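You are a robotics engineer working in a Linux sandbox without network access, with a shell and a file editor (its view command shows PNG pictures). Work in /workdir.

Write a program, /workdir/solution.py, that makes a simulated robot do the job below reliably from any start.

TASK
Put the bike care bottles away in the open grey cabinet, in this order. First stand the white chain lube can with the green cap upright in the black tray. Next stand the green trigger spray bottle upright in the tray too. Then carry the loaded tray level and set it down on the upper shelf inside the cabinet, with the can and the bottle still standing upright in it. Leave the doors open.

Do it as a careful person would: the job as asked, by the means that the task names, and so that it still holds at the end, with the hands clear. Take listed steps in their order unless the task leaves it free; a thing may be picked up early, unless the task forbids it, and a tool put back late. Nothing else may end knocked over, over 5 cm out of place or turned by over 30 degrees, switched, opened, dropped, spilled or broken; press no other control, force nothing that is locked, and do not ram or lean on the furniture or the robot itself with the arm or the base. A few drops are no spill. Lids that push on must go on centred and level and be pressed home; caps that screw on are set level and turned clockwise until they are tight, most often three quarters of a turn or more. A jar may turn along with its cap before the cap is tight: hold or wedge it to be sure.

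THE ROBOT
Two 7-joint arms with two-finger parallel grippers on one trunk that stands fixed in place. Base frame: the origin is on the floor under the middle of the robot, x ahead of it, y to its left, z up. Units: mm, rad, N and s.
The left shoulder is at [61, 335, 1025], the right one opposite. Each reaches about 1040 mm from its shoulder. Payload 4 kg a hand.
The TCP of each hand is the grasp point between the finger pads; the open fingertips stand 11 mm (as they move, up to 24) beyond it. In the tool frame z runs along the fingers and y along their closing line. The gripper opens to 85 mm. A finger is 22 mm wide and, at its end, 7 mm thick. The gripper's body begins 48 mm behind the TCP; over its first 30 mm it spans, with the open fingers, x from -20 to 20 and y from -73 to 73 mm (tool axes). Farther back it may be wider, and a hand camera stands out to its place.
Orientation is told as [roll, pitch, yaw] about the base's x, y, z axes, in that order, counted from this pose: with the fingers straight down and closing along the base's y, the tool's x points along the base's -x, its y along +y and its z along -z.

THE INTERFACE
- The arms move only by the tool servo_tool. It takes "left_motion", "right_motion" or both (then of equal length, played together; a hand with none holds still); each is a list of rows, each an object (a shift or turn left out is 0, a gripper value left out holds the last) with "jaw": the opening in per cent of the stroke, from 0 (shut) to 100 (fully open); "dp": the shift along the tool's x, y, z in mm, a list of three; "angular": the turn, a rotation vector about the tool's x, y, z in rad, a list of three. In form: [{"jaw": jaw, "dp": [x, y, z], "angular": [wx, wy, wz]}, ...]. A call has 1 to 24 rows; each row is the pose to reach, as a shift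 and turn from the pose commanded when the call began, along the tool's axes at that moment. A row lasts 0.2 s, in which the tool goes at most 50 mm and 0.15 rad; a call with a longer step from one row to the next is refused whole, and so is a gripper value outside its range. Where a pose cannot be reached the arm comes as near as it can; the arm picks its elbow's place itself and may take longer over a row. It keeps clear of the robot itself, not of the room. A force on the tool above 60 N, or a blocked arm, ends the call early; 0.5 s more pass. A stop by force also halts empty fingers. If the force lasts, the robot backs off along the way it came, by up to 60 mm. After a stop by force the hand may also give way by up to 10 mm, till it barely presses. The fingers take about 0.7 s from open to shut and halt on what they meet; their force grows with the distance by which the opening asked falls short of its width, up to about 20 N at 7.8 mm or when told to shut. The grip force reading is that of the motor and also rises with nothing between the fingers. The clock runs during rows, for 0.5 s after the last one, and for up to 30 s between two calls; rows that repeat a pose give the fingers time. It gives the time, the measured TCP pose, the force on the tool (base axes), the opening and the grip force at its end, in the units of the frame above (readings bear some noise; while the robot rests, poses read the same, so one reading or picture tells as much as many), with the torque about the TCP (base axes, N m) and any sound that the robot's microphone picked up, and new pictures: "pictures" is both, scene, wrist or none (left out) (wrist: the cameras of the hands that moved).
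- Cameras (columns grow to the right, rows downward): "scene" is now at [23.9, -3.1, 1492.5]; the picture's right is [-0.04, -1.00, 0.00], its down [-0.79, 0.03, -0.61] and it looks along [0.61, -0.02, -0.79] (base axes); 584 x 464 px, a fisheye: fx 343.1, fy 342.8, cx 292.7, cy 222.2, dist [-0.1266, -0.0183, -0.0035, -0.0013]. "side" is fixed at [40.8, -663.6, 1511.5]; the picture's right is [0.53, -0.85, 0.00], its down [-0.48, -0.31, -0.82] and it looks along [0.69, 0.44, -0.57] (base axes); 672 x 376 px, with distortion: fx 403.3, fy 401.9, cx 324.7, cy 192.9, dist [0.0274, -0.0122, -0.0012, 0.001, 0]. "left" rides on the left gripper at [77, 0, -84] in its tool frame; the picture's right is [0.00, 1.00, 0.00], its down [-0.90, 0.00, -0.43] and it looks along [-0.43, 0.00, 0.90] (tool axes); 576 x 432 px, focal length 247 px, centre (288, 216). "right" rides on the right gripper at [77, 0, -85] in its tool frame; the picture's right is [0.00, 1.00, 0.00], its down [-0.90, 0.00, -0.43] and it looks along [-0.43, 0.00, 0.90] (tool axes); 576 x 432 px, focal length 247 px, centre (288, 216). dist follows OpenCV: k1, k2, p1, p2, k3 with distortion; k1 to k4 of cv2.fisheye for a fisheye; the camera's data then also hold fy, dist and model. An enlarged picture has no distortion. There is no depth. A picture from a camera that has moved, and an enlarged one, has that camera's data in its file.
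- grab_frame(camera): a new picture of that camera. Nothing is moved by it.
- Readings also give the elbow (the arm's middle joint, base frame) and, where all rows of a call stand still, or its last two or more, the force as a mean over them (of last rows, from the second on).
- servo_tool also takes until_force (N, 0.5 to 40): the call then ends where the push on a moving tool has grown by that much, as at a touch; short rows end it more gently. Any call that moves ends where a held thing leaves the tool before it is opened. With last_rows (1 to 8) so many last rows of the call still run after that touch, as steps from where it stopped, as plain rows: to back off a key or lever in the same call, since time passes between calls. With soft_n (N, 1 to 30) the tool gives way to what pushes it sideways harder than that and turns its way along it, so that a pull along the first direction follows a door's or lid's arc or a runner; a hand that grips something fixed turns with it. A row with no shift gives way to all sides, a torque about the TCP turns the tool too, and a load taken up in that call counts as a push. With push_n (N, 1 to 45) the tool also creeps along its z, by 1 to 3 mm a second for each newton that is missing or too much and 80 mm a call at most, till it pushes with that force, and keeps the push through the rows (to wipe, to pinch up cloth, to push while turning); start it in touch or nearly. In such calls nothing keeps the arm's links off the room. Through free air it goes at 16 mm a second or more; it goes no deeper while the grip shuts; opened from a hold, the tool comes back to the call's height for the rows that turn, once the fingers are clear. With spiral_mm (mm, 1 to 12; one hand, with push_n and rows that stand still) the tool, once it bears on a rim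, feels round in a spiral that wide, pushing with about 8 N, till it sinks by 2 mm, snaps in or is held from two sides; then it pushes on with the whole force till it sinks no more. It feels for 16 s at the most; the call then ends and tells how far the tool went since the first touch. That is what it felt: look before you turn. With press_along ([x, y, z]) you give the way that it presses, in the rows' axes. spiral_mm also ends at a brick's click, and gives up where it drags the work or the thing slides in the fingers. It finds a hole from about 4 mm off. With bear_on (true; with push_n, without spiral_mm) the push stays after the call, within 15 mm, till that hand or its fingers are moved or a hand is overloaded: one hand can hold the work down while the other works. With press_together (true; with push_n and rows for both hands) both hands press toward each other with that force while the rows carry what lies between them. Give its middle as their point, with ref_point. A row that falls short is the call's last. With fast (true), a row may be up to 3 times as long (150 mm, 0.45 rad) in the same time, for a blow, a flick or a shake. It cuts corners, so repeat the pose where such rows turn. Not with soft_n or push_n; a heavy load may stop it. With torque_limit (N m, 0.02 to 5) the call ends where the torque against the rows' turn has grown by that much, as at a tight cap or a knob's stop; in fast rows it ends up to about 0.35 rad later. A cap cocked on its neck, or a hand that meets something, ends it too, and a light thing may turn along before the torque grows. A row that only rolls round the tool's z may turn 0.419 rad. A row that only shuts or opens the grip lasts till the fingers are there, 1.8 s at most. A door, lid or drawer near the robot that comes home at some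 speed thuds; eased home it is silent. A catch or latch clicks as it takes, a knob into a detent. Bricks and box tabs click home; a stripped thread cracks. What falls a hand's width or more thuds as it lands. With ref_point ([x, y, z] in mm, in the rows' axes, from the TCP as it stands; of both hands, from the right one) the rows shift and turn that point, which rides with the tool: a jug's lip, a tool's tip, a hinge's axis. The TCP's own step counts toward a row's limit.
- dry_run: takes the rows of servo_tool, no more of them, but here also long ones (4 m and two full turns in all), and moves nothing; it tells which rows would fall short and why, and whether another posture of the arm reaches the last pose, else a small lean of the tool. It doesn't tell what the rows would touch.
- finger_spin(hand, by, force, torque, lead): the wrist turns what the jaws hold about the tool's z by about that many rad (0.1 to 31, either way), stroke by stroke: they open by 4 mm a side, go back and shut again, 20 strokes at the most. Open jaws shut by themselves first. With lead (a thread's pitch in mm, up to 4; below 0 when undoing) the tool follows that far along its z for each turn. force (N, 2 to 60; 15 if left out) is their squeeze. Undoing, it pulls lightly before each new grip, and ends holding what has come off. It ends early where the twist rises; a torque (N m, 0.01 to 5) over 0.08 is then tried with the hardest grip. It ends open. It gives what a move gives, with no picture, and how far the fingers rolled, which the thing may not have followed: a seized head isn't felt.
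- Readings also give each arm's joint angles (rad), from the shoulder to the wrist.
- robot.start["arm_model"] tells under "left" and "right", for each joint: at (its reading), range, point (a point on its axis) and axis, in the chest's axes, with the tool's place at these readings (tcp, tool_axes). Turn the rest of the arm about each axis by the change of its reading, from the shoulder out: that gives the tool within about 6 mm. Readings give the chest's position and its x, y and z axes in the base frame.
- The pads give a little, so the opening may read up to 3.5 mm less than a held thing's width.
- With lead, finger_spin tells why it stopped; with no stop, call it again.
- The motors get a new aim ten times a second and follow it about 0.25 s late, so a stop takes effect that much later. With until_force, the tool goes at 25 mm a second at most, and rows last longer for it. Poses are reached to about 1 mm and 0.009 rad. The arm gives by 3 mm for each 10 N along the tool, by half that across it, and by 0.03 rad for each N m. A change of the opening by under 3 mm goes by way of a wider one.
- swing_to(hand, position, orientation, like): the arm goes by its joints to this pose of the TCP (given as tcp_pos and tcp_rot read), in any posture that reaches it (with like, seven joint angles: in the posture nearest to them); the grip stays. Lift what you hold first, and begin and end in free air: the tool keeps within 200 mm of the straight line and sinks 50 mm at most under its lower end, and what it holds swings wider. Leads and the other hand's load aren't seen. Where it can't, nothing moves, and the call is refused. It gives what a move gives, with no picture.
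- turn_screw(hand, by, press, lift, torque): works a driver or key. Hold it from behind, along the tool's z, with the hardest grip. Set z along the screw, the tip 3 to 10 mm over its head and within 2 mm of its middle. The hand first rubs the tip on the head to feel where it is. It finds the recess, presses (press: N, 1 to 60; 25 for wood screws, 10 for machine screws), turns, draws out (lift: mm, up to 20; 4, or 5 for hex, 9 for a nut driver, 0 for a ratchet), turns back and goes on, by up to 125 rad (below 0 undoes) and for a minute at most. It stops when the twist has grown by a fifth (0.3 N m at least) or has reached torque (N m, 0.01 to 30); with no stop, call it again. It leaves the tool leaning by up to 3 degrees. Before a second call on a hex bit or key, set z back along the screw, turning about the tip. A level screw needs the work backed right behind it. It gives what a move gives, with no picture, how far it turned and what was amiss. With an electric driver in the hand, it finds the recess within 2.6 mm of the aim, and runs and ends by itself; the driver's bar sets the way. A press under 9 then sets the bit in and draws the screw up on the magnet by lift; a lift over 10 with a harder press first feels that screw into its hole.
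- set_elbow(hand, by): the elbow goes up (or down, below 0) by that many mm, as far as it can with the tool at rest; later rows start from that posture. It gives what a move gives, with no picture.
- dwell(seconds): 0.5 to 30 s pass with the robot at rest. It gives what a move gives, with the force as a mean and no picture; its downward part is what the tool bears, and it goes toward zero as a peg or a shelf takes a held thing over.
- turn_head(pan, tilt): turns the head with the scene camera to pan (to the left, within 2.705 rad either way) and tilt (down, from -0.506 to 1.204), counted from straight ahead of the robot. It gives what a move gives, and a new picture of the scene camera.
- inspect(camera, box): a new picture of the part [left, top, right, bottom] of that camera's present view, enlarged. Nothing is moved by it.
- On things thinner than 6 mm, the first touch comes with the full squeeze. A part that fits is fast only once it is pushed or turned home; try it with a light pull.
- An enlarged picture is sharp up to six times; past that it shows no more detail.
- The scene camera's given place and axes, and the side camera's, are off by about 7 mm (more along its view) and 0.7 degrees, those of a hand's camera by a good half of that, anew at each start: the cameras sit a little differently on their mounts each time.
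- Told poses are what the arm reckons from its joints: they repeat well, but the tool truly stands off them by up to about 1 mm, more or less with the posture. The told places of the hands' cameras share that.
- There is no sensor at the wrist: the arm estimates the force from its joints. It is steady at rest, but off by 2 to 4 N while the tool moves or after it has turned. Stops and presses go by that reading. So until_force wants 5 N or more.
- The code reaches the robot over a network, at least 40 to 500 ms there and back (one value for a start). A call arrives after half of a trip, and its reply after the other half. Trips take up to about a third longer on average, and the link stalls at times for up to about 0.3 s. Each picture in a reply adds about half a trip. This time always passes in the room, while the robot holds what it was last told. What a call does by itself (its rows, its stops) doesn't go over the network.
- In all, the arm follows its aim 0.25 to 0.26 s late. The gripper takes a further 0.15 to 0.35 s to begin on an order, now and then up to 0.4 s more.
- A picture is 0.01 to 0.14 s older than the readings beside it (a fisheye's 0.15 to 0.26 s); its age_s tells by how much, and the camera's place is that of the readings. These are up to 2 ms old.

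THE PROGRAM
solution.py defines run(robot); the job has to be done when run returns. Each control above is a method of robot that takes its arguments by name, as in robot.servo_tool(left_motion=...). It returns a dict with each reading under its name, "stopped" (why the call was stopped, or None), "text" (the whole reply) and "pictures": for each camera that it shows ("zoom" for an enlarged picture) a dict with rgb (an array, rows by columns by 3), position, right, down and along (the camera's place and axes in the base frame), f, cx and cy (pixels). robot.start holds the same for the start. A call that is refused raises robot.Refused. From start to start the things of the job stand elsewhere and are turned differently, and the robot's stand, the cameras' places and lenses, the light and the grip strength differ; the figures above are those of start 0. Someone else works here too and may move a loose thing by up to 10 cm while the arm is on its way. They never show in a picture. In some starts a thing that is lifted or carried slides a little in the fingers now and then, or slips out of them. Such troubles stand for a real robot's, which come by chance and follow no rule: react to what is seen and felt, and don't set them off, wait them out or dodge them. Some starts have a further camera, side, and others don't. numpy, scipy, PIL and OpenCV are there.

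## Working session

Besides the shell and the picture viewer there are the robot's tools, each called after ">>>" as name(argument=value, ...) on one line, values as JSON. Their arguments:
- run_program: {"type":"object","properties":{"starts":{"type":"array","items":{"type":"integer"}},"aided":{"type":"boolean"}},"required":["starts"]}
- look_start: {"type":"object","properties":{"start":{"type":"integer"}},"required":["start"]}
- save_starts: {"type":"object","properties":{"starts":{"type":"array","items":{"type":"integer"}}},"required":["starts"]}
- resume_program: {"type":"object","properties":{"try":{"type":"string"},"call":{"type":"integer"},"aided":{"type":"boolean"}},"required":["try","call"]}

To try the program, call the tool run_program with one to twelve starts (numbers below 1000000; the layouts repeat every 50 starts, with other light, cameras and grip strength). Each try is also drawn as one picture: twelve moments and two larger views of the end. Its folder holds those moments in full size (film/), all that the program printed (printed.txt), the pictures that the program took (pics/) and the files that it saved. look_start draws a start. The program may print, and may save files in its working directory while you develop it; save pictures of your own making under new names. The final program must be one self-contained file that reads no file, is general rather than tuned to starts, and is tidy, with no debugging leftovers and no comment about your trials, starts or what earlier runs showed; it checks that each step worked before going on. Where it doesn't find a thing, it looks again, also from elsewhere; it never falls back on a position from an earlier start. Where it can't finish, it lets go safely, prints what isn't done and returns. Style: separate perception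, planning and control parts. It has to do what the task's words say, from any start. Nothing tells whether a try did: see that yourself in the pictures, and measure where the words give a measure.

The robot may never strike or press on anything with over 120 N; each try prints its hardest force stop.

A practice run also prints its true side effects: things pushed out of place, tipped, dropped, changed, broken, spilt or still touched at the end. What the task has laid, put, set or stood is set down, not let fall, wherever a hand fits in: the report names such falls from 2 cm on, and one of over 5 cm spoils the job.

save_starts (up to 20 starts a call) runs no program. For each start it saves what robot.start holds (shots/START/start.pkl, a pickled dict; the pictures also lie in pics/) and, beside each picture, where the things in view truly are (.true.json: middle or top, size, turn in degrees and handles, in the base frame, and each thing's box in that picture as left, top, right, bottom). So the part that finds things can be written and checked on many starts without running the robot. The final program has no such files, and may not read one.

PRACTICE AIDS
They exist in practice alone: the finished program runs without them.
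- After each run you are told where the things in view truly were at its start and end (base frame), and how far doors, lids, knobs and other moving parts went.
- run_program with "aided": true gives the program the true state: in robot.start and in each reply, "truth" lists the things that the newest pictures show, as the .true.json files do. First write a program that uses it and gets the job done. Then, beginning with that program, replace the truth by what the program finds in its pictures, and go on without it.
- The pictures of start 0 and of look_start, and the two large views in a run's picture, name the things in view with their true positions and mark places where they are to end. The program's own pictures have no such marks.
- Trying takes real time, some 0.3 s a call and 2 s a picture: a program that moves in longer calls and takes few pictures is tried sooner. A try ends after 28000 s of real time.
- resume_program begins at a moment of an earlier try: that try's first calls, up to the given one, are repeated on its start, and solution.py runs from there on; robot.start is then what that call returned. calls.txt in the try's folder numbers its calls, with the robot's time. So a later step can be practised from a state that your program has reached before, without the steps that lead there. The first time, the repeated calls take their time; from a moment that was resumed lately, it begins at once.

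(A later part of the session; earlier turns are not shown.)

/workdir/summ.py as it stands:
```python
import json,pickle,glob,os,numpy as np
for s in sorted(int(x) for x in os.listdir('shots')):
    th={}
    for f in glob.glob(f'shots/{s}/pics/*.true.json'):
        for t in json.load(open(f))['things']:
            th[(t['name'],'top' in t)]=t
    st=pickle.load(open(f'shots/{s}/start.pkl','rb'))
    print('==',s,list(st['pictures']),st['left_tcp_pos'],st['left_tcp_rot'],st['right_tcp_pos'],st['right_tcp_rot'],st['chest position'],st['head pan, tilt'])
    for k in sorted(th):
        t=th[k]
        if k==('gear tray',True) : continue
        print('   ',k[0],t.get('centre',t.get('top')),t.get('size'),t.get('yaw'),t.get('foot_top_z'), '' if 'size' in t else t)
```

```bash
cd /workdir; sed -i "s/t\['size'\],t\['yaw'\],t.get('foot_top_z'))/t.get('size'),t.get('yaw'),t.get('foot_top_z'), '' if 'size' in t else t)/" summ.py; python3 summ.py
```

```text
== 0 ['scene', 'right', 'left', 'side'] [445.3, 115.4, 1126.2] [0.0, 0.0, 0.0] [362.9, -282.2, 1215.0] [0.0, 0.0, 0.0] [-0.1, -0.1, 1024.7] [-0.04, 0.911]
    bike cleaner bottle [875.0, -400.0, 1012.0] [99.0, 52.0, 225.0] -172.0 [900.0, 1125.0] 
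    chain lube can [851.0, -21.0, 981.0] [66.0, 66.0, 162.0] -170.0 [900.0, 1061.0] 
    gear tray [637.0, -148.0, 917.0] [170.0, 200.0, 34.0] 110.0 [900.0, 934.0] 
    lid [851.0, -21.0, 1053.0] [66.0, 66.0, 46.0] -170.0 [1030.0, 1076.0] 
    top garage cabinet shelf [777.0, -120.0, 482.0] [690.0, 406.0] -90.0 None 
== 1 ['scene', 'right', 'left', 'side'] [333.0, 549.5, 1182.4] [0.001, -0.002, -0.002] [332.9, -175.0, 1215.3] [0.0, 0.002, -0.002] [-0.1, 0.1, 1024.6] [-0.319, 1.023]
    bike cleaner bottle [761.0, -310.0, 1012.0] [99.0, 52.0, 225.0] -58.0 [900.0, 1125.0] 
    bike cleaner bottle trigger [745.0, -284.0, 1080.0] None None None {'name': 'bike cleaner bottle trigger', 'centre': [745.0, -284.0, 1080.0], 'handles': [[741.0, -279.0, 1075.0]], 'moves': 'turns', 'axis': [-0.84, -0.54, 0.0], 'pivot': [747.0, -288.0, 1103.0], 'now': -0.0, 'shut_open': [0.0, 20.0]}
    chain lube can [658.0, 191.0, 981.0] [66.0, 66.0, 162.0] -57.0 [900.0, 1061.0] 
    gear tray [717.0, -33.0, 917.0] [170.0, 200.0, 34.0] 32.0 [900.0, 934.0] 
    top garage cabinet shelf [777.0, -120.0, 482.0] [690.0, 406.0] -90.0 None 
== 2 ['scene', 'right', 'left', 'side'] [337.9, 165.7, 1196.6] [0.0, 0.0, 0.0] [344.7, -150.5, 1171.2] [0.0, 0.0, -0.002] [0.0, 0.0, 1024.7] [-0.154, 0.916]
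    bike cleaner bottle [640.0, -201.0, 1012.0] [99.0, 52.0, 225.0] -23.0 [900.0, 1125.0] 
    bike cleaner bottle trigger [612.0, -189.0, 1080.0] None None None {'name': 'bike cleaner bottle trigger', 'centre': [612.0, -189.0, 1080.0], 'handles': [[606.0, -186.0, 1075.0]], 'moves': 'turns', 'axis': [-0.39, -0.92, 0.0], 'pivot': [616.0, -191.0, 1103.0], 'now': -0.0, 'shut_open': [0.0, 20.0]}
    chain lube can [662.0, 133.0, 981.0] [66.0, 66.0, 162.0] -67.0 [900.0, 1061.0] 
    gear tray [855.0, 58.0, 917.0] [170.0, 200.0, 34.0] -110.0 [900.0, 934.0] 
    lid [662.0, 133.0, 1053.0] [66.0, 66.0, 46.0] -67.0 [1030.0, 1076.0] 
    top garage cabinet shelf [777.0, -120.0, 482.0] [690.0, 406.0] -90.0 None 
== 3 ['scene', 'right', 'left', 'side'] [341.0, 539.4, 1163.5] [0.0, -0.004, -0.005] [338.4, -164.1, 1179.2] [0.0, 0.0, 0.0] [0.1, 0.0, 1024.7] [-0.286, 0.812]
    bike cleaner bottle [885.0, -343.0, 1012.0] [99.0, 52.0, 225.0] 125.0 [900.0, 1125.0] 
    chain lube can [799.0, 163.0, 981.0] [66.0, 66.0, 162.0] -65.0 [900.0, 1061.0] 
    gear tray [771.0, -84.0, 917.0] [170.0, 200.0, 34.0] -53.0 [900.0, 934.0] 
    top garage cabinet shelf [777.0, -120.0, 482.0] [690.0, 406.0] -90.0 None 
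== 4 ['scene', 'right', 'left', 'side'] [352.0, 132.5, 1196.4] [0.0, 0.002, -0.002] [380.0, -259.7, 1148.4] [0.0, 0.0, -0.002] [0.3, 0.0, 1024.8] [-0.41, 0.948]
    bike cleaner bottle [812.0, -321.0, 1012.0] [99.0, 52.0, 225.0] -157.0 [900.0, 1125.0] 
    chain lube can [789.0, 120.0, 981.0] [66.0, 66.0, 162.0] -48.0 [900.0, 1061.0] 
    gear tray [767.0, -80.0, 917.0] [170.0, 200.0, 34.0] -114.0 [900.0, 934.0] 
    top garage cabinet shelf [777.0, -120.0, 482.0] [690.0, 406.0] -90.0 None 
== 5 ['scene', 'right', 'left', 'side'] [473.9, 563.8, 1126.4] [0.0, 0.0, 0.0] [382.6, -255.0, 1198.4] [0.0, 0.0, 0.0] [-0.1, -0.0, 1024.7] [-0.068, 0.412]
    bike cleaner bottle [662.0, -414.0, 1012.0] [99.0, 52.0, 225.0] -160.0 [900.0, 1125.0] 
    bike cleaner bottle trigger [691.0, -404.0, 1080.0] None None None {'name': 'bike cleaner bottle trigger', 'centre': [691.0, -404.0, 1080.0], 'handles': [[697.0, -401.0, 1075.0]], 'moves': 'turns', 'axis': [-0.35, 0.94, 0.0], 'pivot': [687.0, -405.0, 1103.0], 'now': -0.0, 'shut_open': [0.0, 20.0]}
    chain lube can [754.0, 185.0, 981.0] [66.0, 66.0, 162.0] 137.0 [900.0, 1061.0] 
    gear tray [660.0, -224.0, 917.0] [170.0, 200.0, 34.0] 129.0 [900.0, 934.0] 
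    grease remover jug [790.0, 550.0, 1094.0] [170.0, 118.0, 268.0] -90.0 [960.0, 1228.0] 
    lid [790.0, 550.0, 1220.0] [48.0, 48.0, 22.0] -90.0 [1209.0, 1231.0] 
    second tool cabinet drawer [662.0, 750.0, 779.0] None None None {'name': 'second tool cabinet drawer', 'centre': [662.0, 750.0, 779.0], 'handles': [[498.0, 750.0, 819.0]], 'moves': 'slides', 'axis': [-1.0, 0.0, 0.0], 'now': 0.0, 'shut_open': [0.0, 375.0], 'box': [216, 162, 576, 182]}
    top garage cabinet shelf [777.0, -120.0, 482.0] [690.0, 406.0] -90.0 None 
    top tool cabinet drawer [662.0, 750.0, 872.0] None None None {'name': 'top tool cabinet drawer', 'centre': [662.0, 750.0, 872.0], 'handles': [[498.0, 750.0, 912.0]], 'moves': 'slides', 'axis': [-1.0, 0.0, 0.0], 'now': 0.0, 'shut_open': [0.0, 375.0], 'box': [187, 180, 576, 216]}
== 6 ['scene', 'right', 'left', 'side'] [341.2, 536.2, 1126.6] [0.0, -0.007, 0.005] [325.5, -187.8, 1208.9] [0.0, 0.0, 0.0] [0.2, 0.1, 1024.8] [-0.089, 0.813]
    bike cleaner bottle [819.0, -198.0, 1012.0] [99.0, 52.0, 225.0] 56.0 [900.0, 1125.0] 
    chain lube can [820.0, 198.0, 981.0] [66.0, 66.0, 162.0] 19.0 [900.0, 1061.0] 
    gear tray [632.0, -151.0, 917.0] [170.0, 200.0, 34.0] -87.0 [900.0, 934.0] 
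    top garage cabinet shelf [777.0, -120.0, 482.0] [690.0, 406.0] -90.0 None 
== 7 ['scene', 'right', 'left', 'side'] [372.6, 55.2, 1172.3] [0.0, -0.002, 0.0] [418.3, -347.7, 1126.2] [-0.002, 0.0, -0.003] [0.0, -0.1, 1024.8] [0.0, 1.056]
    bike cleaner bottle [843.0, -421.0, 1012.0] [99.0, 52.0, 225.0] 150.0 [900.0, 1125.0] 
    chain lube can [629.0, -51.0, 981.0] [66.0, 66.0, 162.0] -177.0 [900.0, 1061.0] 
    gear tray [783.0, -205.0, 917.0] [170.0, 200.0, 34.0] -86.0 [900.0, 934.0] 
    lid [629.0, -51.0, 1053.0] [66.0, 66.0, 46.0] -177.0 [1030.0, 1076.0] 
    top garage cabinet shelf [777.0, -120.0, 482.0] [690.0, 406.0] -90.0 None 
== 8 ['scene', 'right', 'left', 'side'] [450.3, 93.1, 1126.6] [0.0, 0.0, 0.0] [352.8, -294.7, 1161.3] [0.0, 0.0, 0.0] [0.1, 0.1, 1024.8] [-0.546, 1.007]
    bike cleaner bottle [661.0, -408.0, 1012.0] [99.0, 52.0, 225.0] 130.0 [900.0, 1125.0] 
    bike cleaner bottle trigger [681.0, -432.0, 1080.0] None None None {'name': 'bike cleaner bottle trigger', 'centre': [681.0, -432.0, 1080.0], 'handles': [[686.0, -437.0, 1075.0]], 'moves': 'turns', 'axis': [0.76, 0.65, 0.0], 'pivot': [679.0, -429.0, 1103.0], 'now': -0.0, 'shut_open': [0.0, 20.0]}
    chain lube can [762.0, 33.0, 981.0] [66.0, 66.0, 162.0] -11.0 [900.0, 1061.0] 
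    gear tray [672.0, -136.0, 917.0] [170.0, 200.0, 34.0] 71.0 [900.0, 934.0] 
    lid [762.0, 33.0, 1053.0] [66.0, 66.0, 46.0] -11.0 [1030.0, 1076.0] 
    top garage cabinet shelf [777.0, -120.0, 482.0] [690.0, 406.0] -90.0 None 
== 9 ['scene', 'right', 'left', 'side'] [336.2, 543.3, 1126.0] [0.0, 0.0, 0.0] [314.2, -207.5, 1241.4] [0.002, 0.0, -0.003] [-0.0, 0.2, 1024.6] [-0.272, 0.817]
    bike cleaner bottle [784.0, -403.0, 1012.0] [99.0, 52.0, 225.0] -139.0 [900.0, 1125.0] 
    chain lube can [781.0, 221.0, 981.0] [66.0, 66.0, 162.0] 110.0 [900.0, 1061.0] 
    gear tray [667.0, -48.0, 917.0] [170.0, 200.0, 34.0] -83.0 [900.0, 934.0] 
    top garage cabinet shelf [777.0, -120.0, 482.0] [690.0, 406.0] -90.0 None 
== 10 ['scene', 'right', 'left', 'side'] [466.2, 576.6, 1126.4] [0.0, 0.0, 0.0] [443.6, -314.6, 1126.5] [0.002, -0.002, -0.002] [-0.1, -0.0, 1024.8] [0.08, 0.379]
    bike cleaner bottle [674.0, -392.0, 1012.0] [99.0, 52.0, 225.0] -116.0 [900.0, 1125.0] 
    bike cleaner bottle trigger [687.0, -364.0, 1080.0] None None None {'name': 'bike cleaner bottle trigger', 'centre': [687.0, -364.0, 1080.0], 'handles': [[690.0, -358.0, 1075.0]], 'moves': 'turns', 'axis': [-0.9, 0.44, 0.0], 'pivot': [685.0, -368.0, 1103.0], 'now': -0.0, 'shut_open': [0.0, 20.0]}
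    chain lube can [738.0, 115.0, 981.0] [66.0, 66.0, 162.0] -40.0 [900.0, 1061.0] 
    gear tray [734.0, -179.0, 917.0] [170.0, 200.0, 34.0] 1.0 [900.0, 934.0] 
    grease remover jug [790.0, 550.0, 1094.0] [170.0, 118.0, 268.0] -90.0 [960.0, 1228.0] 
    lid [790.0, 550.0, 1220.0] [48.0, 48.0, 22.0] -90.0 [1209.0, 1231.0] 
    second tool cabinet drawer [662.0, 750.0, 779.0] None None None {'name': 'second tool cabinet drawer', 'centre': [662.0, 750.0, 779.0], 'handles': [[498.0, 750.0, 819.0]], 'moves': 'slides', 'axis': [-1.0, 0.0, 0.0], 'now': 0.0, 'shut_open': [0.0, 375.0], 'box': [209, 169, 576, 189]}
    top garage cabinet shelf [777.0, -120.0, 482.0] [690.0, 406.0] -90.0 None 
    top tool cabinet drawer [662.0, 750.0, 872.0] None None None {'name': 'top tool cabinet drawer', 'centre': [662.0, 750.0, 872.0], 'handles': [[498.0, 750.0, 912.0]], 'moves': 'slides', 'axis': [-1.0, 0.0, 0.0], 'now': 0.0, 'shut_open': [0.0, 375.0], 'box': [181, 187, 576, 221]}
== 11 ['scene', 'right', 'left', 'side'] [444.2, 118.1, 1126.1] [0.002, 0.002, -0.002] [320.3, -196.6, 1199.2] [0.0, 0.0, 0.002] [0.1, -0.1, 1024.7] [-0.049, 0.435]
    bike cleaner bottle [627.0, -330.0, 1012.0] [99.0, 52.0, 225.0] -95.0 [900.0, 1125.0] 
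    bike cleaner bottle trigger [629.0, -299.0, 1080.0] None None None {'name': 'bike cleaner bottle trigger', 'centre': [629.0, -299.0, 1080.0], 'handles': [[630.0, -292.0, 1075.0]], 'moves': 'turns', 'axis': [-1.0, 0.08, 0.0], 'pivot': [629.0, -303.0, 1103.0], 'now': -0.0, 'shut_open': [0.0, 20.0]}
    chain lube can [866.0, 76.0, 981.0] [66.0, 66.0, 162.0] 117.0 [900.0, 1061.0] 
    gear tray [791.0, -203.0, 917.0] [170.0, 200.0, 34.0] 173.0 [900.0, 934.0] 
    lid [866.0, 76.0, 1053.0] [66.0, 66.0, 46.0] 117.0 [1030.0, 1076.0] 
    top garage cabinet shelf [777.0, -120.0, 482.0] [690.0, 406.0] -90.0 None 
== 12 ['scene', 'right', 'left', 'side'] [451.4, 88.4, 1126.8] [0.0, -0.002, -0.002] [373.2, -269.4, 1193.9] [0.002, -0.002, -0.002] [0.1, -0.0, 1024.6] [-0.035, 1.002]
    bike cleaner bottle [846.0, -235.0, 1012.0] [99.0, 52.0, 225.0] 6.0 [900.0, 1125.0] 
    chain lube can [622.0, -103.0, 981.0] [66.0, 66.0, 162.0] -130.0 [900.0, 1061.0] 
    gear tray [895.0, -66.0, 917.0] [170.0, 200.0, 34.0] -10.0 [900.0, 934.0] 
    lid [622.0, -103.0, 1053.0] [66.0, 66.0, 46.0] -130.0 [1030.0, 1076.0] 
    top garage cabinet shelf [777.0, -120.0, 482.0] [690.0, 406.0] -90.0 None 
== 13 ['scene', 'right', 'left', 'side'] [452.2, 596.5, 1127.0] [0.002, -0.002, 0.0] [364.8, -280.6, 1167.4] [0.002, -0.002, -0.002] [0.0, 0.2, 1024.8] [-0.305, 0.473]
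    bike cleaner bottle [861.0, -205.0, 1012.0] [99.0, 52.0, 225.0] 17.0 [900.0, 1125.0] 
    chain lube can [847.0, 205.0, 981.0] [66.0, 66.0, 162.0] -64.0 [900.0, 1061.0] 
    gear tray [700.0, -215.0, 917.0] [170.0, 200.0, 34.0] 180.0 [900.0, 934.0] 
    grease remover jug [790.0, 550.0, 1094.0] [170.0, 118.0, 268.0] -90.0 [960.0, 1228.0] 
    lid [790.0, 550.0, 1220.0] [48.0, 48.0, 22.0] -90.0 [1209.0, 1231.0] 
    microfibre cloth [760.0, 879.0, 963.0] None None None {'name': 'microfibre cloth', 'centre': [760.0, 879.0, 963.0], 'corners': [[597.0, 723.0, 963.0], [920.0, 721.0, 965.0], [929.0, 1044.0, 963.0], [605.0, 1046.0, 964.0]], 'top_z': 966.0, 'own_corners': [[929.0, 1044.0, 963.0], [605.0, 1046.0, 964.0], [597.0, 723.0, 963.0], [920.0, 721.0, 965.0]], 'lies_open': 1.0, 'box': [362, 287, 576, 428]}
    second tool cabinet drawer [662.0, 750.0, 779.0] None None None {'name': 'second tool cabinet drawer', 'centre': [662.0, 750.0, 779.0], 'handles': [[498.0, 750.0, 819.0]], 'moves': 'slides', 'axis': [-1.0, 0.0, 0.0], 'now': 0.0, 'shut_open': [0.0, 375.0], 'box': [198, 179, 569, 201]}
    top garage cabinet shelf [777.0, -120.0, 482.0] [690.0, 406.0] -90.0 None 
    top tool cabinet drawer [662.0, 750.0, 872.0] None None None {'name': 'top tool cabinet drawer', 'centre': [662.0, 750.0, 872.0], 'handles': [[498.0, 750.0, 912.0]], 'moves': 'slides', 'axis': [-1.0, 0.0, 0.0], 'now': 0.0, 'shut_open': [0.0, 375.0], 'box': [169, 200, 576, 234]}
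== 14 ['scene', 'right', 'left', 'side'] [454.3, 594.1, 1126.3] [0.0, 0.0, -0.002] [319.6, -198.7, 1201.3] [0.0, 0.0, -0.002] [-0.1, -0.0, 1025.0] [-0.363, 0.668]
    bike cleaner bottle [689.0, -415.0, 1012.0] [99.0, 52.0, 225.0] -26.0 [900.0, 1125.0] 
    bike cleaner bottle trigger [661.0, -401.0, 1080.0] None None None {'name': 'bike cleaner bottle trigger', 'centre': [661.0, -401.0, 1080.0], 'handles': [[655.0, -398.0, 1075.0]], 'moves': 'turns', 'axis': [-0.43, -0.9, 0.0], 'pivot': [665.0, -403.0, 1103.0], 'now': -0.0, 'shut_open': [0.0, 20.0]}
    chain lube can [660.0, 69.0, 981.0] [66.0, 66.0, 162.0] 68.0 [900.0, 1061.0] 
    gear tray [874.0, -111.0, 917.0] [170.0, 200.0, 34.0] -163.0 [900.0, 934.0] 
    grease remover jug [790.0, 550.0, 1094.0] [170.0, 118.0, 268.0] -90.0 [960.0, 1228.0] 
    lid [790.0, 550.0, 1220.0] [48.0, 48.0, 22.0] -90.0 [1209.0, 1231.0] 
    microfibre cloth [760.0, 879.0, 963.0] None None None {'name': 'microfibre cloth', 'centre': [760.0, 879.0, 963.0], 'corners': [[597.0, 723.0, 963.0], [920.0, 721.0, 965.0], [929.0, 1044.0, 963.0], [605.0, 1046.0, 964.0]], 'top_z': 966.0, 'own_corners': [[929.0, 1044.0, 963.0], [605.0, 1046.0, 964.0], [597.0, 723.0, 963.0], [920.0, 721.0, 965.0]], 'lies_open': 1.0, 'box': [355, 288, 576, 429]}
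    second tool cabinet drawer [662.0, 750.0, 779.0] None None None {'name': 'second tool cabinet drawer', 'centre': [662.0, 750.0, 779.0], 'handles': [[498.0, 750.0, 819.0]], 'moves': 'slides', 'axis': [-1.0, 0.0, 0.0], 'now': 0.0, 'shut_open': [0.0, 375.0], 'box': [193, 178, 570, 200]}
    top garage cabinet shelf [777.0, -120.0, 482.0] [690.0, 406.0] -90.0 None 
    top tool cabinet drawer [662.0, 750.0, 872.0] None None None {'name': 'top tool cabinet drawer', 'centre': [662.0, 750.0, 872.0], 'handles': [[498.0, 750.0, 912.0]], 'moves': 'slides', 'axis': [-1.0, 0.0, 0.0], 'now': 0.0, 'shut_open': [0.0, 375.0], 'box': [161, 199, 576, 233]}
== 15 ['scene', 'right', 'left', 'side'] [457.6, -42.9, 1180.7] [-0.002, 0.0, 0.0] [298.7, -454.5, 1201.5] [0.0, 0.0, 0.0] [-0.1, -0.1, 1024.7] [-1.161, 0.949]
    bike cleaner bottle [222.0, -798.0, 1012.0] [99.0, 52.0, 225.0] -70.0 [900.0, 1125.0] 
    bike cleaner bottle trigger [211.0, -769.0, 1080.0] None None None {'name': 'bike cleaner bottle trigger', 'centre': [211.0, -769.0, 1080.0], 'handles': [[209.0, -763.0, 1075.0]], 'moves': 'turns', 'axis': [-0.94, -0.35, 0.0], 'pivot': [213.0, -773.0, 1103.0], 'now': -0.0, 'shut_open': [0.0, 20.0]}
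    chain lube can [613.0, -363.0, 981.0] [66.0, 66.0, 162.0] -102.0 [900.0, 1061.0] 
    gear tray [448.0, -448.0, 917.0] [170.0, 200.0, 34.0] 123.0 [900.0, 934.0] 
    lid [613.0, -363.0, 1053.0] [66.0, 66.0, 46.0] -102.0 [1030.0, 1076.0] 
    top garage cabinet shelf [429.0, -599.0, 482.0] [690.0, 406.0] -135.0 None 
== 16 ['scene', 'right', 'left', 'side'] [452.1, 598.5, 1126.4] [0.0, -0.002, 0.0] [394.4, -236.4, 1177.9] [0.0, 0.002, 0.002] [-0.1, 0.2, 1024.9] [0.136, 0.768]
    bike cleaner bottle [851.0, -446.0, 1012.0] [99.0, 52.0, 225.0] -29.0 [900.0, 1125.0] 
    chain lube can [607.0, 141.0, 981.0] [66.0, 66.0, 162.0] 137.0 [900.0, 1061.0] 
    gear tray [688.0, -65.0, 917.0] [170.0, 200.0, 34.0] 37.0 [900.0, 934.0] 
    grease remover jug [790.0, 500.0, 1094.0] [170.0, 118.0, 268.0] -90.0 [960.0, 1228.0] 
    lid [607.0, 141.0, 1053.0] [66.0, 66.0, 46.0] 137.0 [1030.0, 1076.0] 
    microfibre cloth [759.0, 829.0, 963.0] None None None {'name': 'microfibre cloth', 'centre': [759.0, 829.0, 963.0], 'corners': [[597.0, 674.0, 963.0], [920.0, 672.0, 965.0], [929.0, 995.0, 963.0], [605.0, 997.0, 964.0]], 'top_z': 966.0, 'own_corners': [[929.0, 995.0, 963.0], [605.0, 997.0, 964.0], [597.0, 674.0, 963.0], [920.0, 672.0, 965.0]], 'lies_open': 1.0, 'box': [329, 286, 576, 428]}
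    second tool cabinet drawer [661.0, 700.0, 779.0] None None None {'name': 'second tool cabinet drawer', 'centre': [661.0, 700.0, 779.0], 'handles': [[498.0, 700.0, 819.0]], 'moves': 'slides', 'axis': [-1.0, 0.0, 0.0], 'now': 0.0, 'shut_open': [0.0, 375.0], 'box': [164, 179, 534, 201]}
    top garage cabinet shelf [777.0, -170.0, 482.0] [690.0, 406.0] -90.0 None 
    top tool cabinet drawer [661.0, 700.0, 872.0] None None None {'name': 'top tool cabinet drawer', 'centre': [661.0, 700.0, 872.0], 'handles': [[498.0, 700.0, 912.0]], 'moves': 'slides', 'axis': [-1.0, 0.0, 0.0], 'now': 0.0, 'shut_open': [0.0, 375.0], 'box': [125, 200, 576, 233]}
== 17 ['scene', 'right', 'left', 'side'] [460.8, 584.4, 1126.1] [0.0, 0.0, 0.0] [318.9, -199.7, 1220.6] [0.0, 0.0, 0.0] [0.0, 0.0, 1024.8] [0.009, 0.775]
    bike cleaner bottle [791.0, -379.0, 1012.0] [99.0, 52.0, 225.0] -64.0 [900.0, 1125.0] 
    chain lube can [925.0, 209.0, 981.0] [66.0, 66.0, 162.0] 61.0 [900.0, 1061.0] 
    gear tray [740.0, -204.0, 917.0] [170.0, 200.0, 34.0] -82.0 [900.0, 934.0] 
    grease remover jug [790.0, 550.0, 1094.0] [170.0, 118.0, 268.0] -90.0 [960.0, 1228.0] 
    lid [790.0, 550.0, 1220.0] [48.0, 48.0, 22.0] -90.0 [1209.0, 1231.0] 
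    microfibre cloth [760.0, 879.0, 963.0] None None None {'name': 'microfibre cloth', 'centre': [760.0, 879.0, 963.0], 'corners': [[597.0, 723.0, 963.0], [920.0, 721.0, 965.0], [929.0, 1044.0, 963.0], [605.0, 1046.0, 964.0]], 'top_z': 966.0, 'own_corners': [[929.0, 1044.0, 963.0], [605.0, 1046.0, 964.0], [597.0, 723.0, 963.0], [920.0, 721.0, 965.0]], 'lies_open': 1.0, 'box': [367, 282, 576, 427]}
    second tool cabinet drawer [662.0, 750.0, 779.0] None None None {'name': 'second tool cabinet drawer', 'centre': [662.0, 750.0, 779.0], 'handles': [[498.0, 750.0, 819.0]], 'moves': 'slides', 'axis': [-1.0, 0.0, 0.0], 'now': 0.0, 'shut_open': [0.0, 375.0], 'box': [205, 171, 576, 194]}
    top garage cabinet shelf [777.0, -120.0, 482.0] [690.0, 406.0] -90.0 None 
    top tool cabinet drawer [662.0, 750.0, 872.0] None None None {'name': 'top tool cabinet drawer', 'centre': [662.0, 750.0, 872.0], 'handles': [[498.0, 750.0, 912.0]], 'moves': 'slides', 'axis': [-1.0, 0.0, 0.0], 'now': 0.0, 'shut_open': [0.0, 375.0], 'box': [174, 190, 576, 227]}
== 18 ['scene', 'right', 'left', 'side'] [456.4, 62.5, 1126.9] [0.0, -0.002, 0.0] [302.0, -224.8, 1246.4] [0.0, 0.0, 0.0] [-0.0, 0.0, 1024.8] [-0.63, 0.73]
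    bike cleaner bottle [627.0, -364.0, 1012.0] [99.0, 52.0, 225.0] 80.0 [900.0, 1125.0] 
    bike cleaner bottle trigger [622.0, -394.0, 1080.0] None None None {'name': 'bike cleaner bottle trigger', 'centre': [622.0, -394.0, 1080.0], 'handles': [[621.0, -401.0, 1075.0]], 'moves': 'turns', 'axis': [0.99, -0.17, 0.0], 'pivot': [623.0, -390.0, 1103.0], 'now': -0.0, 'shut_open': [0.0, 20.0]}
    chain lube can [608.0, -84.0, 981.0] [66.0, 66.0, 162.0] 171.0 [900.0, 1061.0] 
    gear tray [779.0, -197.0, 917.0] [170.0, 200.0, 34.0] 2.0 [900.0, 934.0] 
    lid [608.0, -84.0, 1053.0] [66.0, 66.0, 46.0] 171.0 [1030.0, 1076.0] 
    top garage cabinet shelf [777.0, -120.0, 482.0] [690.0, 406.0] -90.0 None 
== 19 ['scene', 'right', 'left', 'side'] [364.1, 95.2, 1152.4] [0.0, 0.0, 0.0] [396.9, -231.4, 1166.3] [0.002, -0.001, -0.002] [0.1, 0.0, 1024.8] [-0.024, 0.492]
    bike cleaner bottle [703.0, -351.0, 1012.0] [99.0, 52.0, 225.0] -104.0 [900.0, 1125.0] 
    chain lube can [826.0, 115.0, 981.0] [66.0, 66.0, 162.0] -54.0 [900.0, 1061.0] 
    gear tray [838.0, -78.0, 917.0] [170.0, 200.0, 34.0] 164.0 [900.0, 934.0] 
    top garage cabinet shelf [777.0, -120.0, 482.0] [690.0, 406.0] -90.0 None 
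== 20 ['scene', 'right', 'left', 'side'] [467.2, 575.7, 1126.5] [0.0, 0.0, -0.002] [398.5, -228.9, 1126.2] [0.0, 0.002, -0.003] [0.1, -0.0, 1024.9] [-0.386, 0.805]
    bike cleaner bottle [812.0, -439.0, 1012.0] [99.0, 52.0, 225.0] -93.0 [900.0, 1125.0] 
    chain lube can [656.0, 152.0, 981.0] [66.0, 66.0, 162.0] 59.0 [900.0, 1061.0] 
    gear tray [796.0, -192.0, 917.0] [170.0, 200.0, 34.0] 173.0 [900.0, 934.0] 
    grease remover jug [790.0, 550.0, 1094.0] [170.0, 118.0, 268.0] -90.0 [960.0, 1228.0] 
    lid [790.0, 550.0, 1220.0] [48.0, 48.0, 22.0] -90.0 [1209.0, 1231.0] 
    second tool cabinet drawer [662.0, 750.0, 779.0] None None None {'name': 'second tool cabinet drawer', 'centre': [662.0, 750.0, 779.0], 'handles': [[498.0, 750.0, 819.0]], 'moves': 'slides', 'axis': [-1.0, 0.0, 0.0], 'now': 0.0, 'shut_open': [0.0, 375.0], 'box': [210, 170, 576, 191]}
    top garage cabinet shelf [777.0, -120.0, 482.0] [690.0, 406.0] -90.0 None 
    top tool cabinet drawer [662.0, 750.0, 872.0] None None None {'name': 'top tool cabinet drawer', 'centre': [662.0, 750.0, 872.0], 'handles': [[498.0, 750.0, 912.0]], 'moves': 'slides', 'axis': [-1.0, 0.0, 0.0], 'now': 0.0, 'shut_open': [0.0, 375.0], 'box': [181, 188, 576, 224]}
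== 21 ['scene', 'right', 'left', 'side'] [334.1, 547.1, 1173.9] [0.0, 0.0, -0.002] [408.9, -210.1, 1171.5] [0.0, 0.0, 0.0] [0.1, 0.1, 1024.7] [-0.12, 1.044]
    bike cleaner bottle [617.0, -406.0, 1012.0] [99.0, 52.0, 225.0] -46.0 [900.0, 1125.0] 
    bike cleaner bottle trigger [596.0, -384.0, 1080.0] None None None {'name': 'bike cleaner bottle trigger', 'centre': [596.0, -384.0, 1080.0], 'handles': [[591.0, -379.0, 1075.0]], 'moves': 'turns', 'axis': [-0.72, -0.7, 0.0], 'pivot': [598.0, -387.0, 1103.0], 'now': -0.0, 'shut_open': [0.0, 20.0]}
    chain lube can [697.0, 198.0, 981.0] [66.0, 66.0, 162.0] 31.0 [900.0, 1061.0] 
    gear tray [782.0, -14.0, 917.0] [170.0, 200.0, 34.0] -131.0 [900.0, 934.0] 
    top garage cabinet shelf [777.0, -120.0, 482.0] [690.0, 406.0] -90.0 None 
== 22 ['scene', 'right', 'left', 'side'] [454.7, 594.8, 1126.4] [0.0, 0.0, 0.0] [334.0, -174.0, 1198.5] [-0.002, 0.0, -0.002] [0.1, 0.1, 1024.7] [-0.042, 0.972]
    bike cleaner bottle [844.0, -325.0, 1012.0] [99.0, 52.0, 225.0] -85.0 [900.0, 1125.0] 
    chain lube can [652.0, 70.0, 981.0] [66.0, 66.0, 162.0] 180.0 [900.0, 1061.0] 
    gear tray [645.0, -112.0, 917.0] [170.0, 200.0, 34.0] -78.0 [900.0, 934.0] 
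    grease remover jug [790.0, 550.0, 1094.0] [170.0, 118.0, 268.0] -90.0 [960.0, 1228.0] 
    lid [652.0, 70.0, 1053.0] [66.0, 66.0, 46.0] 180.0 [1030.0, 1076.0] 
    microfibre cloth [760.0, 879.0, 963.0] None None None {'name': 'microfibre cloth', 'centre': [760.0, 879.0, 963.0], 'corners': [[597.0, 723.0, 963.0], [920.0, 721.0, 965.0], [929.0, 1044.0, 963.0], [605.0, 1046.0, 964.0]], 'top_z': 966.0, 'own_corners': [[929.0, 1044.0, 963.0], [605.0, 1046.0, 964.0], [597.0, 723.0, 963.0], [920.0, 721.0, 965.0]], 'lies_open': 1.0, 'box': [356, 283, 576, 420]}
    second tool cabinet drawer [662.0, 750.0, 779.0] None None None {'name': 'second tool cabinet drawer', 'centre': [662.0, 750.0, 779.0], 'handles': [[498.0, 750.0, 819.0]], 'moves': 'slides', 'axis': [-1.0, 0.0, 0.0], 'now': 0.0, 'shut_open': [0.0, 375.0], 'box': [194, 179, 558, 199]}
    top garage cabinet shelf [777.0, -120.0, 482.0] [690.0, 406.0] -90.0 None 
    top tool cabinet drawer [662.0, 750.0, 872.0] None None None {'name': 'top tool cabinet drawer', 'centre': [662.0, 750.0, 872.0], 'handles': [[498.0, 750.0, 912.0]], 'moves': 'slides', 'axis': [-1.0, 0.0, 0.0], 'now': 0.0, 'shut_open': [0.0, 375.0], 'box': [165, 199, 576, 231]}
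== 23 ['scene', 'right', 'left', 'side'] [466.6, 575.8, 1126.2] [0.0, 0.0, 0.0] [397.8, -231.2, 1165.5] [0.0, -0.002, -0.002] [-0.1, -0.0, 1024.9] [-0.159, 0.606]
    bike cleaner bottle [852.0, -453.0, 1012.0] [99.0, 52.0, 225.0] 32.0 [900.0, 1125.0] 
    chain lube can [691.0, 109.0, 981.0] [66.0, 66.0, 162.0] 44.0 [900.0, 1061.0] 
    gear tray [659.0, -139.0, 917.0] [170.0, 200.0, 34.0] 179.0 [900.0, 934.0] 
    grease remover jug [790.0, 500.0, 1094.0] [170.0, 118.0, 268.0] -90.0 [960.0, 1228.0] 
    lid [790.0, 500.0, 1220.0] [48.0, 48.0, 22.0] -90.0 [1209.0, 1231.0] 
    microfibre cloth [760.0, 829.0, 963.0] None None None {'name': 'microfibre cloth', 'centre': [760.0, 829.0, 963.0], 'corners': [[597.0, 673.0, 963.0], [920.0, 671.0, 965.0], [929.0, 994.0, 963.0], [605.0, 996.0, 964.0]], 'top_z': 966.0, 'own_corners': [[929.0, 994.0, 963.0], [605.0, 996.0, 964.0], [597.0, 673.0, 963.0], [920.0, 671.0, 965.0]], 'lies_open': 1.0, 'box': [342, 276, 576, 419]}
    second tool cabinet drawer [661.0, 700.0, 779.0] None None None {'name': 'second tool cabinet drawer', 'centre': [661.0, 700.0, 779.0], 'handles': [[498.0, 700.0, 819.0]], 'moves': 'slides', 'axis': [-1.0, 0.0, 0.0], 'now': 0.0, 'shut_open': [0.0, 375.0], 'box': [178, 171, 548, 191]}
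    top garage cabinet shelf [777.0, -170.0, 482.0] [690.0, 406.0] -90.0 None 
    top tool cabinet drawer [661.0, 700.0, 872.0] None None None {'name': 'top tool cabinet drawer', 'centre': [661.0, 700.0, 872.0], 'handles': [[498.0, 700.0, 912.0]], 'moves': 'slides', 'axis': [-1.0, 0.0, 0.0], 'now': 0.0, 'shut_open': [0.0, 375.0], 'box': [139, 189, 576, 224]}
== 24 ['scene', 'right', 'left', 'side'] [447.6, 104.5, 1126.4] [0.0, 0.0, 0.0] [395.8, -233.7, 1168.7] [0.002, -0.001, 0.0] [0.1, -0.1, 1024.7] [-0.084, 0.843]
    bike cleaner bottle [652.0, -390.0, 1012.0] [99.0, 52.0, 225.0] 160.0 [900.0, 1125.0] 
    bike cleaner bottle trigger [681.0, -401.0, 1080.0] None None None {'name': 'bike cleaner bottle trigger', 'centre': [681.0, -401.0, 1080.0], 'handles': [[687.0, -403.0, 1075.0]], 'moves': 'turns', 'axis': [0.35, 0.94, 0.0], 'pivot': [677.0, -399.0, 1103.0], 'now': -0.0, 'shut_open': [0.0, 20.0]}
    chain lube can [671.0, 27.0, 981.0] [66.0, 66.0, 162.0] 1.0 [900.0, 1061.0] 
    gear tray [686.0, -167.0, 917.0] [170.0, 200.0, 34.0] 146.0 [900.0, 934.0] 
    lid [671.0, 27.0, 1053.0] [66.0, 66.0, 46.0] 1.0 [1030.0, 1076.0] 
    top garage cabinet shelf [777.0, -120.0, 482.0] [690.0, 406.0] -90.0 None 
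== 25 ['scene', 'right', 'left', 'side'] [359.3, 112.0, 1211.3] [0.0, 0.0, 0.0] [414.4, -199.1, 1126.5] [0.002, 0.0, 0.0] [-0.0, 0.0, 1024.9] [0.155, 0.604]
    bike cleaner bottle [627.0, -219.0, 1012.0] [99.0, 52.0, 225.0] -98.0 [900.0, 1125.0] 
    bike cleaner bottle trigger [631.0, -188.0, 1080.0] None None None {'name': 'bike cleaner bottle trigger', 'centre': [631.0, -188.0, 1080.0], 'handles': [[632.0, -182.0, 1075.0]], 'moves': 'turns', 'axis': [-0.99, 0.13, 0.0], 'pivot': [631.0, -193.0, 1103.0], 'now': -0.0, 'shut_open': [0.0, 20.0]}
    chain lube can [863.0, 140.0, 981.0] [66.0, 66.0, 162.0] -147.0 [900.0, 1061.0] 
    gear tray [642.0, 3.0, 917.0] [170.0, 200.0, 34.0] -63.0 [900.0, 934.0] 
    top garage cabinet shelf [777.0, -120.0, 482.0] [690.0, 406.0] -90.0 None 
== 26 ['scene', 'right', 'left', 'side'] [347.8, 143.2, 1196.4] [0.0, 0.0, -0.002] [415.5, -197.2, 1126.7] [0.002, -0.002, 0.0] [0.1, 0.1, 1025.0] [-0.466, 0.763]
    bike cleaner bottle [687.0, -309.0, 1012.0] [99.0, 52.0, 225.0] -49.0 [900.0, 1125.0] 
    bike cleaner bottle trigger [667.0, -286.0, 1080.0] None None None {'name': 'bike cleaner bottle trigger', 'centre': [667.0, -286.0, 1080.0], 'handles': [[663.0, -280.0, 1075.0]], 'moves': 'turns', 'axis': [-0.76, -0.65, 0.0], 'pivot': [670.0, -289.0, 1103.0], 'now': -0.0, 'shut_open': [0.0, 20.0]}
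    chain lube can [588.0, 88.0, 981.0] [66.0, 66.0, 162.0] 25.0 [900.0, 1061.0] 
    gear tray [854.0, -28.0, 917.0] [170.0, 200.0, 34.0] 142.0 [900.0, 934.0] 
    lid [588.0, 88.0, 1053.0] [66.0, 66.0, 46.0] 25.0 [1030.0, 1076.0] 
    top garage cabinet shelf [777.0, -120.0, 482.0] [690.0, 406.0] -90.0 None 
== 27 ['scene', 'right', 'left', 'side'] [316.9, 568.4, 1181.4] [0.0, 0.0, 0.0] [424.0, -177.4, 1126.3] [0.0, 0.0, 0.0] [0.0, 0.0, 1024.8] [-0.33, 0.805]
    bike cleaner bottle [599.0, -297.0, 1012.0] [99.0, 52.0, 225.0] -154.0 [900.0, 1125.0] 
    bike cleaner bottle trigger [627.0, -284.0, 1080.0] None None None {'name': 'bike cleaner bottle trigger', 'centre': [627.0, -284.0, 1080.0], 'handles': [[633.0, -281.0, 1075.0]], 'moves': 'turns', 'axis': [-0.44, 0.9, 0.0], 'pivot': [623.0, -286.0, 1103.0], 'now': -0.0, 'shut_open': [0.0, 20.0]}
    chain lube can [641.0, 150.0, 981.0] [66.0, 66.0, 162.0] -139.0 [900.0, 1061.0] 
    gear tray [801.0, 80.0, 917.0] [170.0, 200.0, 34.0] 1.0 [900.0, 934.0] 
    lid [641.0, 150.0, 1053.0] [66.0, 66.0, 46.0] -139.0 [1030.0, 1076.0] 
    top garage cabinet shelf [777.0, -120.0, 482.0] [690.0, 406.0] -90.0 None 
== 28 ['scene', 'right', 'left', 'side'] [357.4, 114.7, 1195.1] [0.002, 0.002, -0.004] [410.8, -206.8, 1126.4] [0.0, 0.0, -0.001] [-0.1, -0.1, 1024.7] [0.026, 0.908]
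    bike cleaner bottle [707.0, -386.0, 1012.0] [99.0, 52.0, 225.0] 64.0 [900.0, 1125.0] 
    bike cleaner bottle trigger [694.0, -414.0, 1080.0] None None None {'name': 'bike cleaner bottle trigger', 'centre': [694.0, -414.0, 1080.0], 'handles': [[691.0, -420.0, 1075.0]], 'moves': 'turns', 'axis': [0.9, -0.43, 0.0], 'pivot': [696.0, -410.0, 1103.0], 'now': -0.0, 'shut_open': [0.0, 20.0]}
    chain lube can [812.0, 90.0, 981.0] [66.0, 66.0, 162.0] 54.0 [900.0, 1061.0] 
    gear tray [823.0, -126.0, 917.0] [170.0, 200.0, 34.0] -98.0 [900.0, 934.0] 
    top garage cabinet shelf [777.0, -120.0, 482.0] [690.0, 406.0] -90.0 None 
== 29 ['scene', 'right', 'left', 'side'] [341.7, 537.2, 1127.1] [0.002, -0.002, 0.002] [418.5, -190.8, 1126.6] [0.002, -0.002, -0.003] [0.0, -0.2, 1024.7] [-0.424, 0.85]
    bike cleaner bottle [736.0, -337.0, 1012.0] [99.0, 52.0, 225.0] 84.0 [900.0, 1125.0] 
    bike cleaner bottle trigger [733.0, -367.0, 1080.0] None None None {'name': 'bike cleaner bottle trigger', 'centre': [733.0, -367.0, 1080.0], 'handles': [[732.0, -374.0, 1075.0]], 'moves': 'turns', 'axis': [0.99, -0.1, 0.0], 'pivot': [733.0, -363.0, 1103.0], 'now': -0.0, 'shut_open': [0.0, 20.0]}
    chain lube can [789.0, 135.0, 981.0] [66.0, 66.0, 162.0] 169.0 [900.0, 1061.0] 
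    gear tray [646.0, -71.0, 917.0] [170.0, 200.0, 34.0] 75.0 [900.0, 934.0] 
    top garage cabinet shelf [777.0, -120.0, 482.0] [690.0, 406.0] -90.0 None 
```

```bash
cd /workdir; mkdir -p v; cat > mont.py <<'E'
import sys,pickle,numpy as np,cv2
def mont(ims,cols,out,scale=1):
    h=max(i.shape[0] for i in ims); w=max(i.shape[1] for i in ims)
    rows=(len(ims)+cols-1)//cols
    M=np.zeros((rows*h,cols*w,3),np.uint8)
    for k,i in enumerate(ims):
        M[k//cols*h:k//cols*h+i.shape[0],k%cols*w:k%cols*w+i.shape[1]]=i
    if scale!=1: M=cv2.resize(M,None,fx=scale,fy=scale,interpolation=cv2.INTER_AREA if scale<1 else cv2.INTER_CUBIC)
    cv2.imwrite(out,M[:,:,::-1])
if __name__=='__main__':
    cam=sys.argv[1]; ims=[]
    for s in sys.argv[3:]:
        st=pickle.load(open(f'shots/{s}/start.pkl','rb'))
        im=st['pictures'][cam]['rgb'].copy()
        cv2.putText(im,s,(5,25),0,0.9,(255,255,0),2)
        ims.append(im)
    mont(ims,3,sys.argv[2])
E
python3 mont.py scene v/a.png 0 1 2 3 4 5 6 7 8; python3 mont.py scene v/b.png 9 10 11 12 13 14 15 16 17; python3 mont.py side v/c.png 0 1 2 3 4 5 6 15 16
```

```text
(no output)
```

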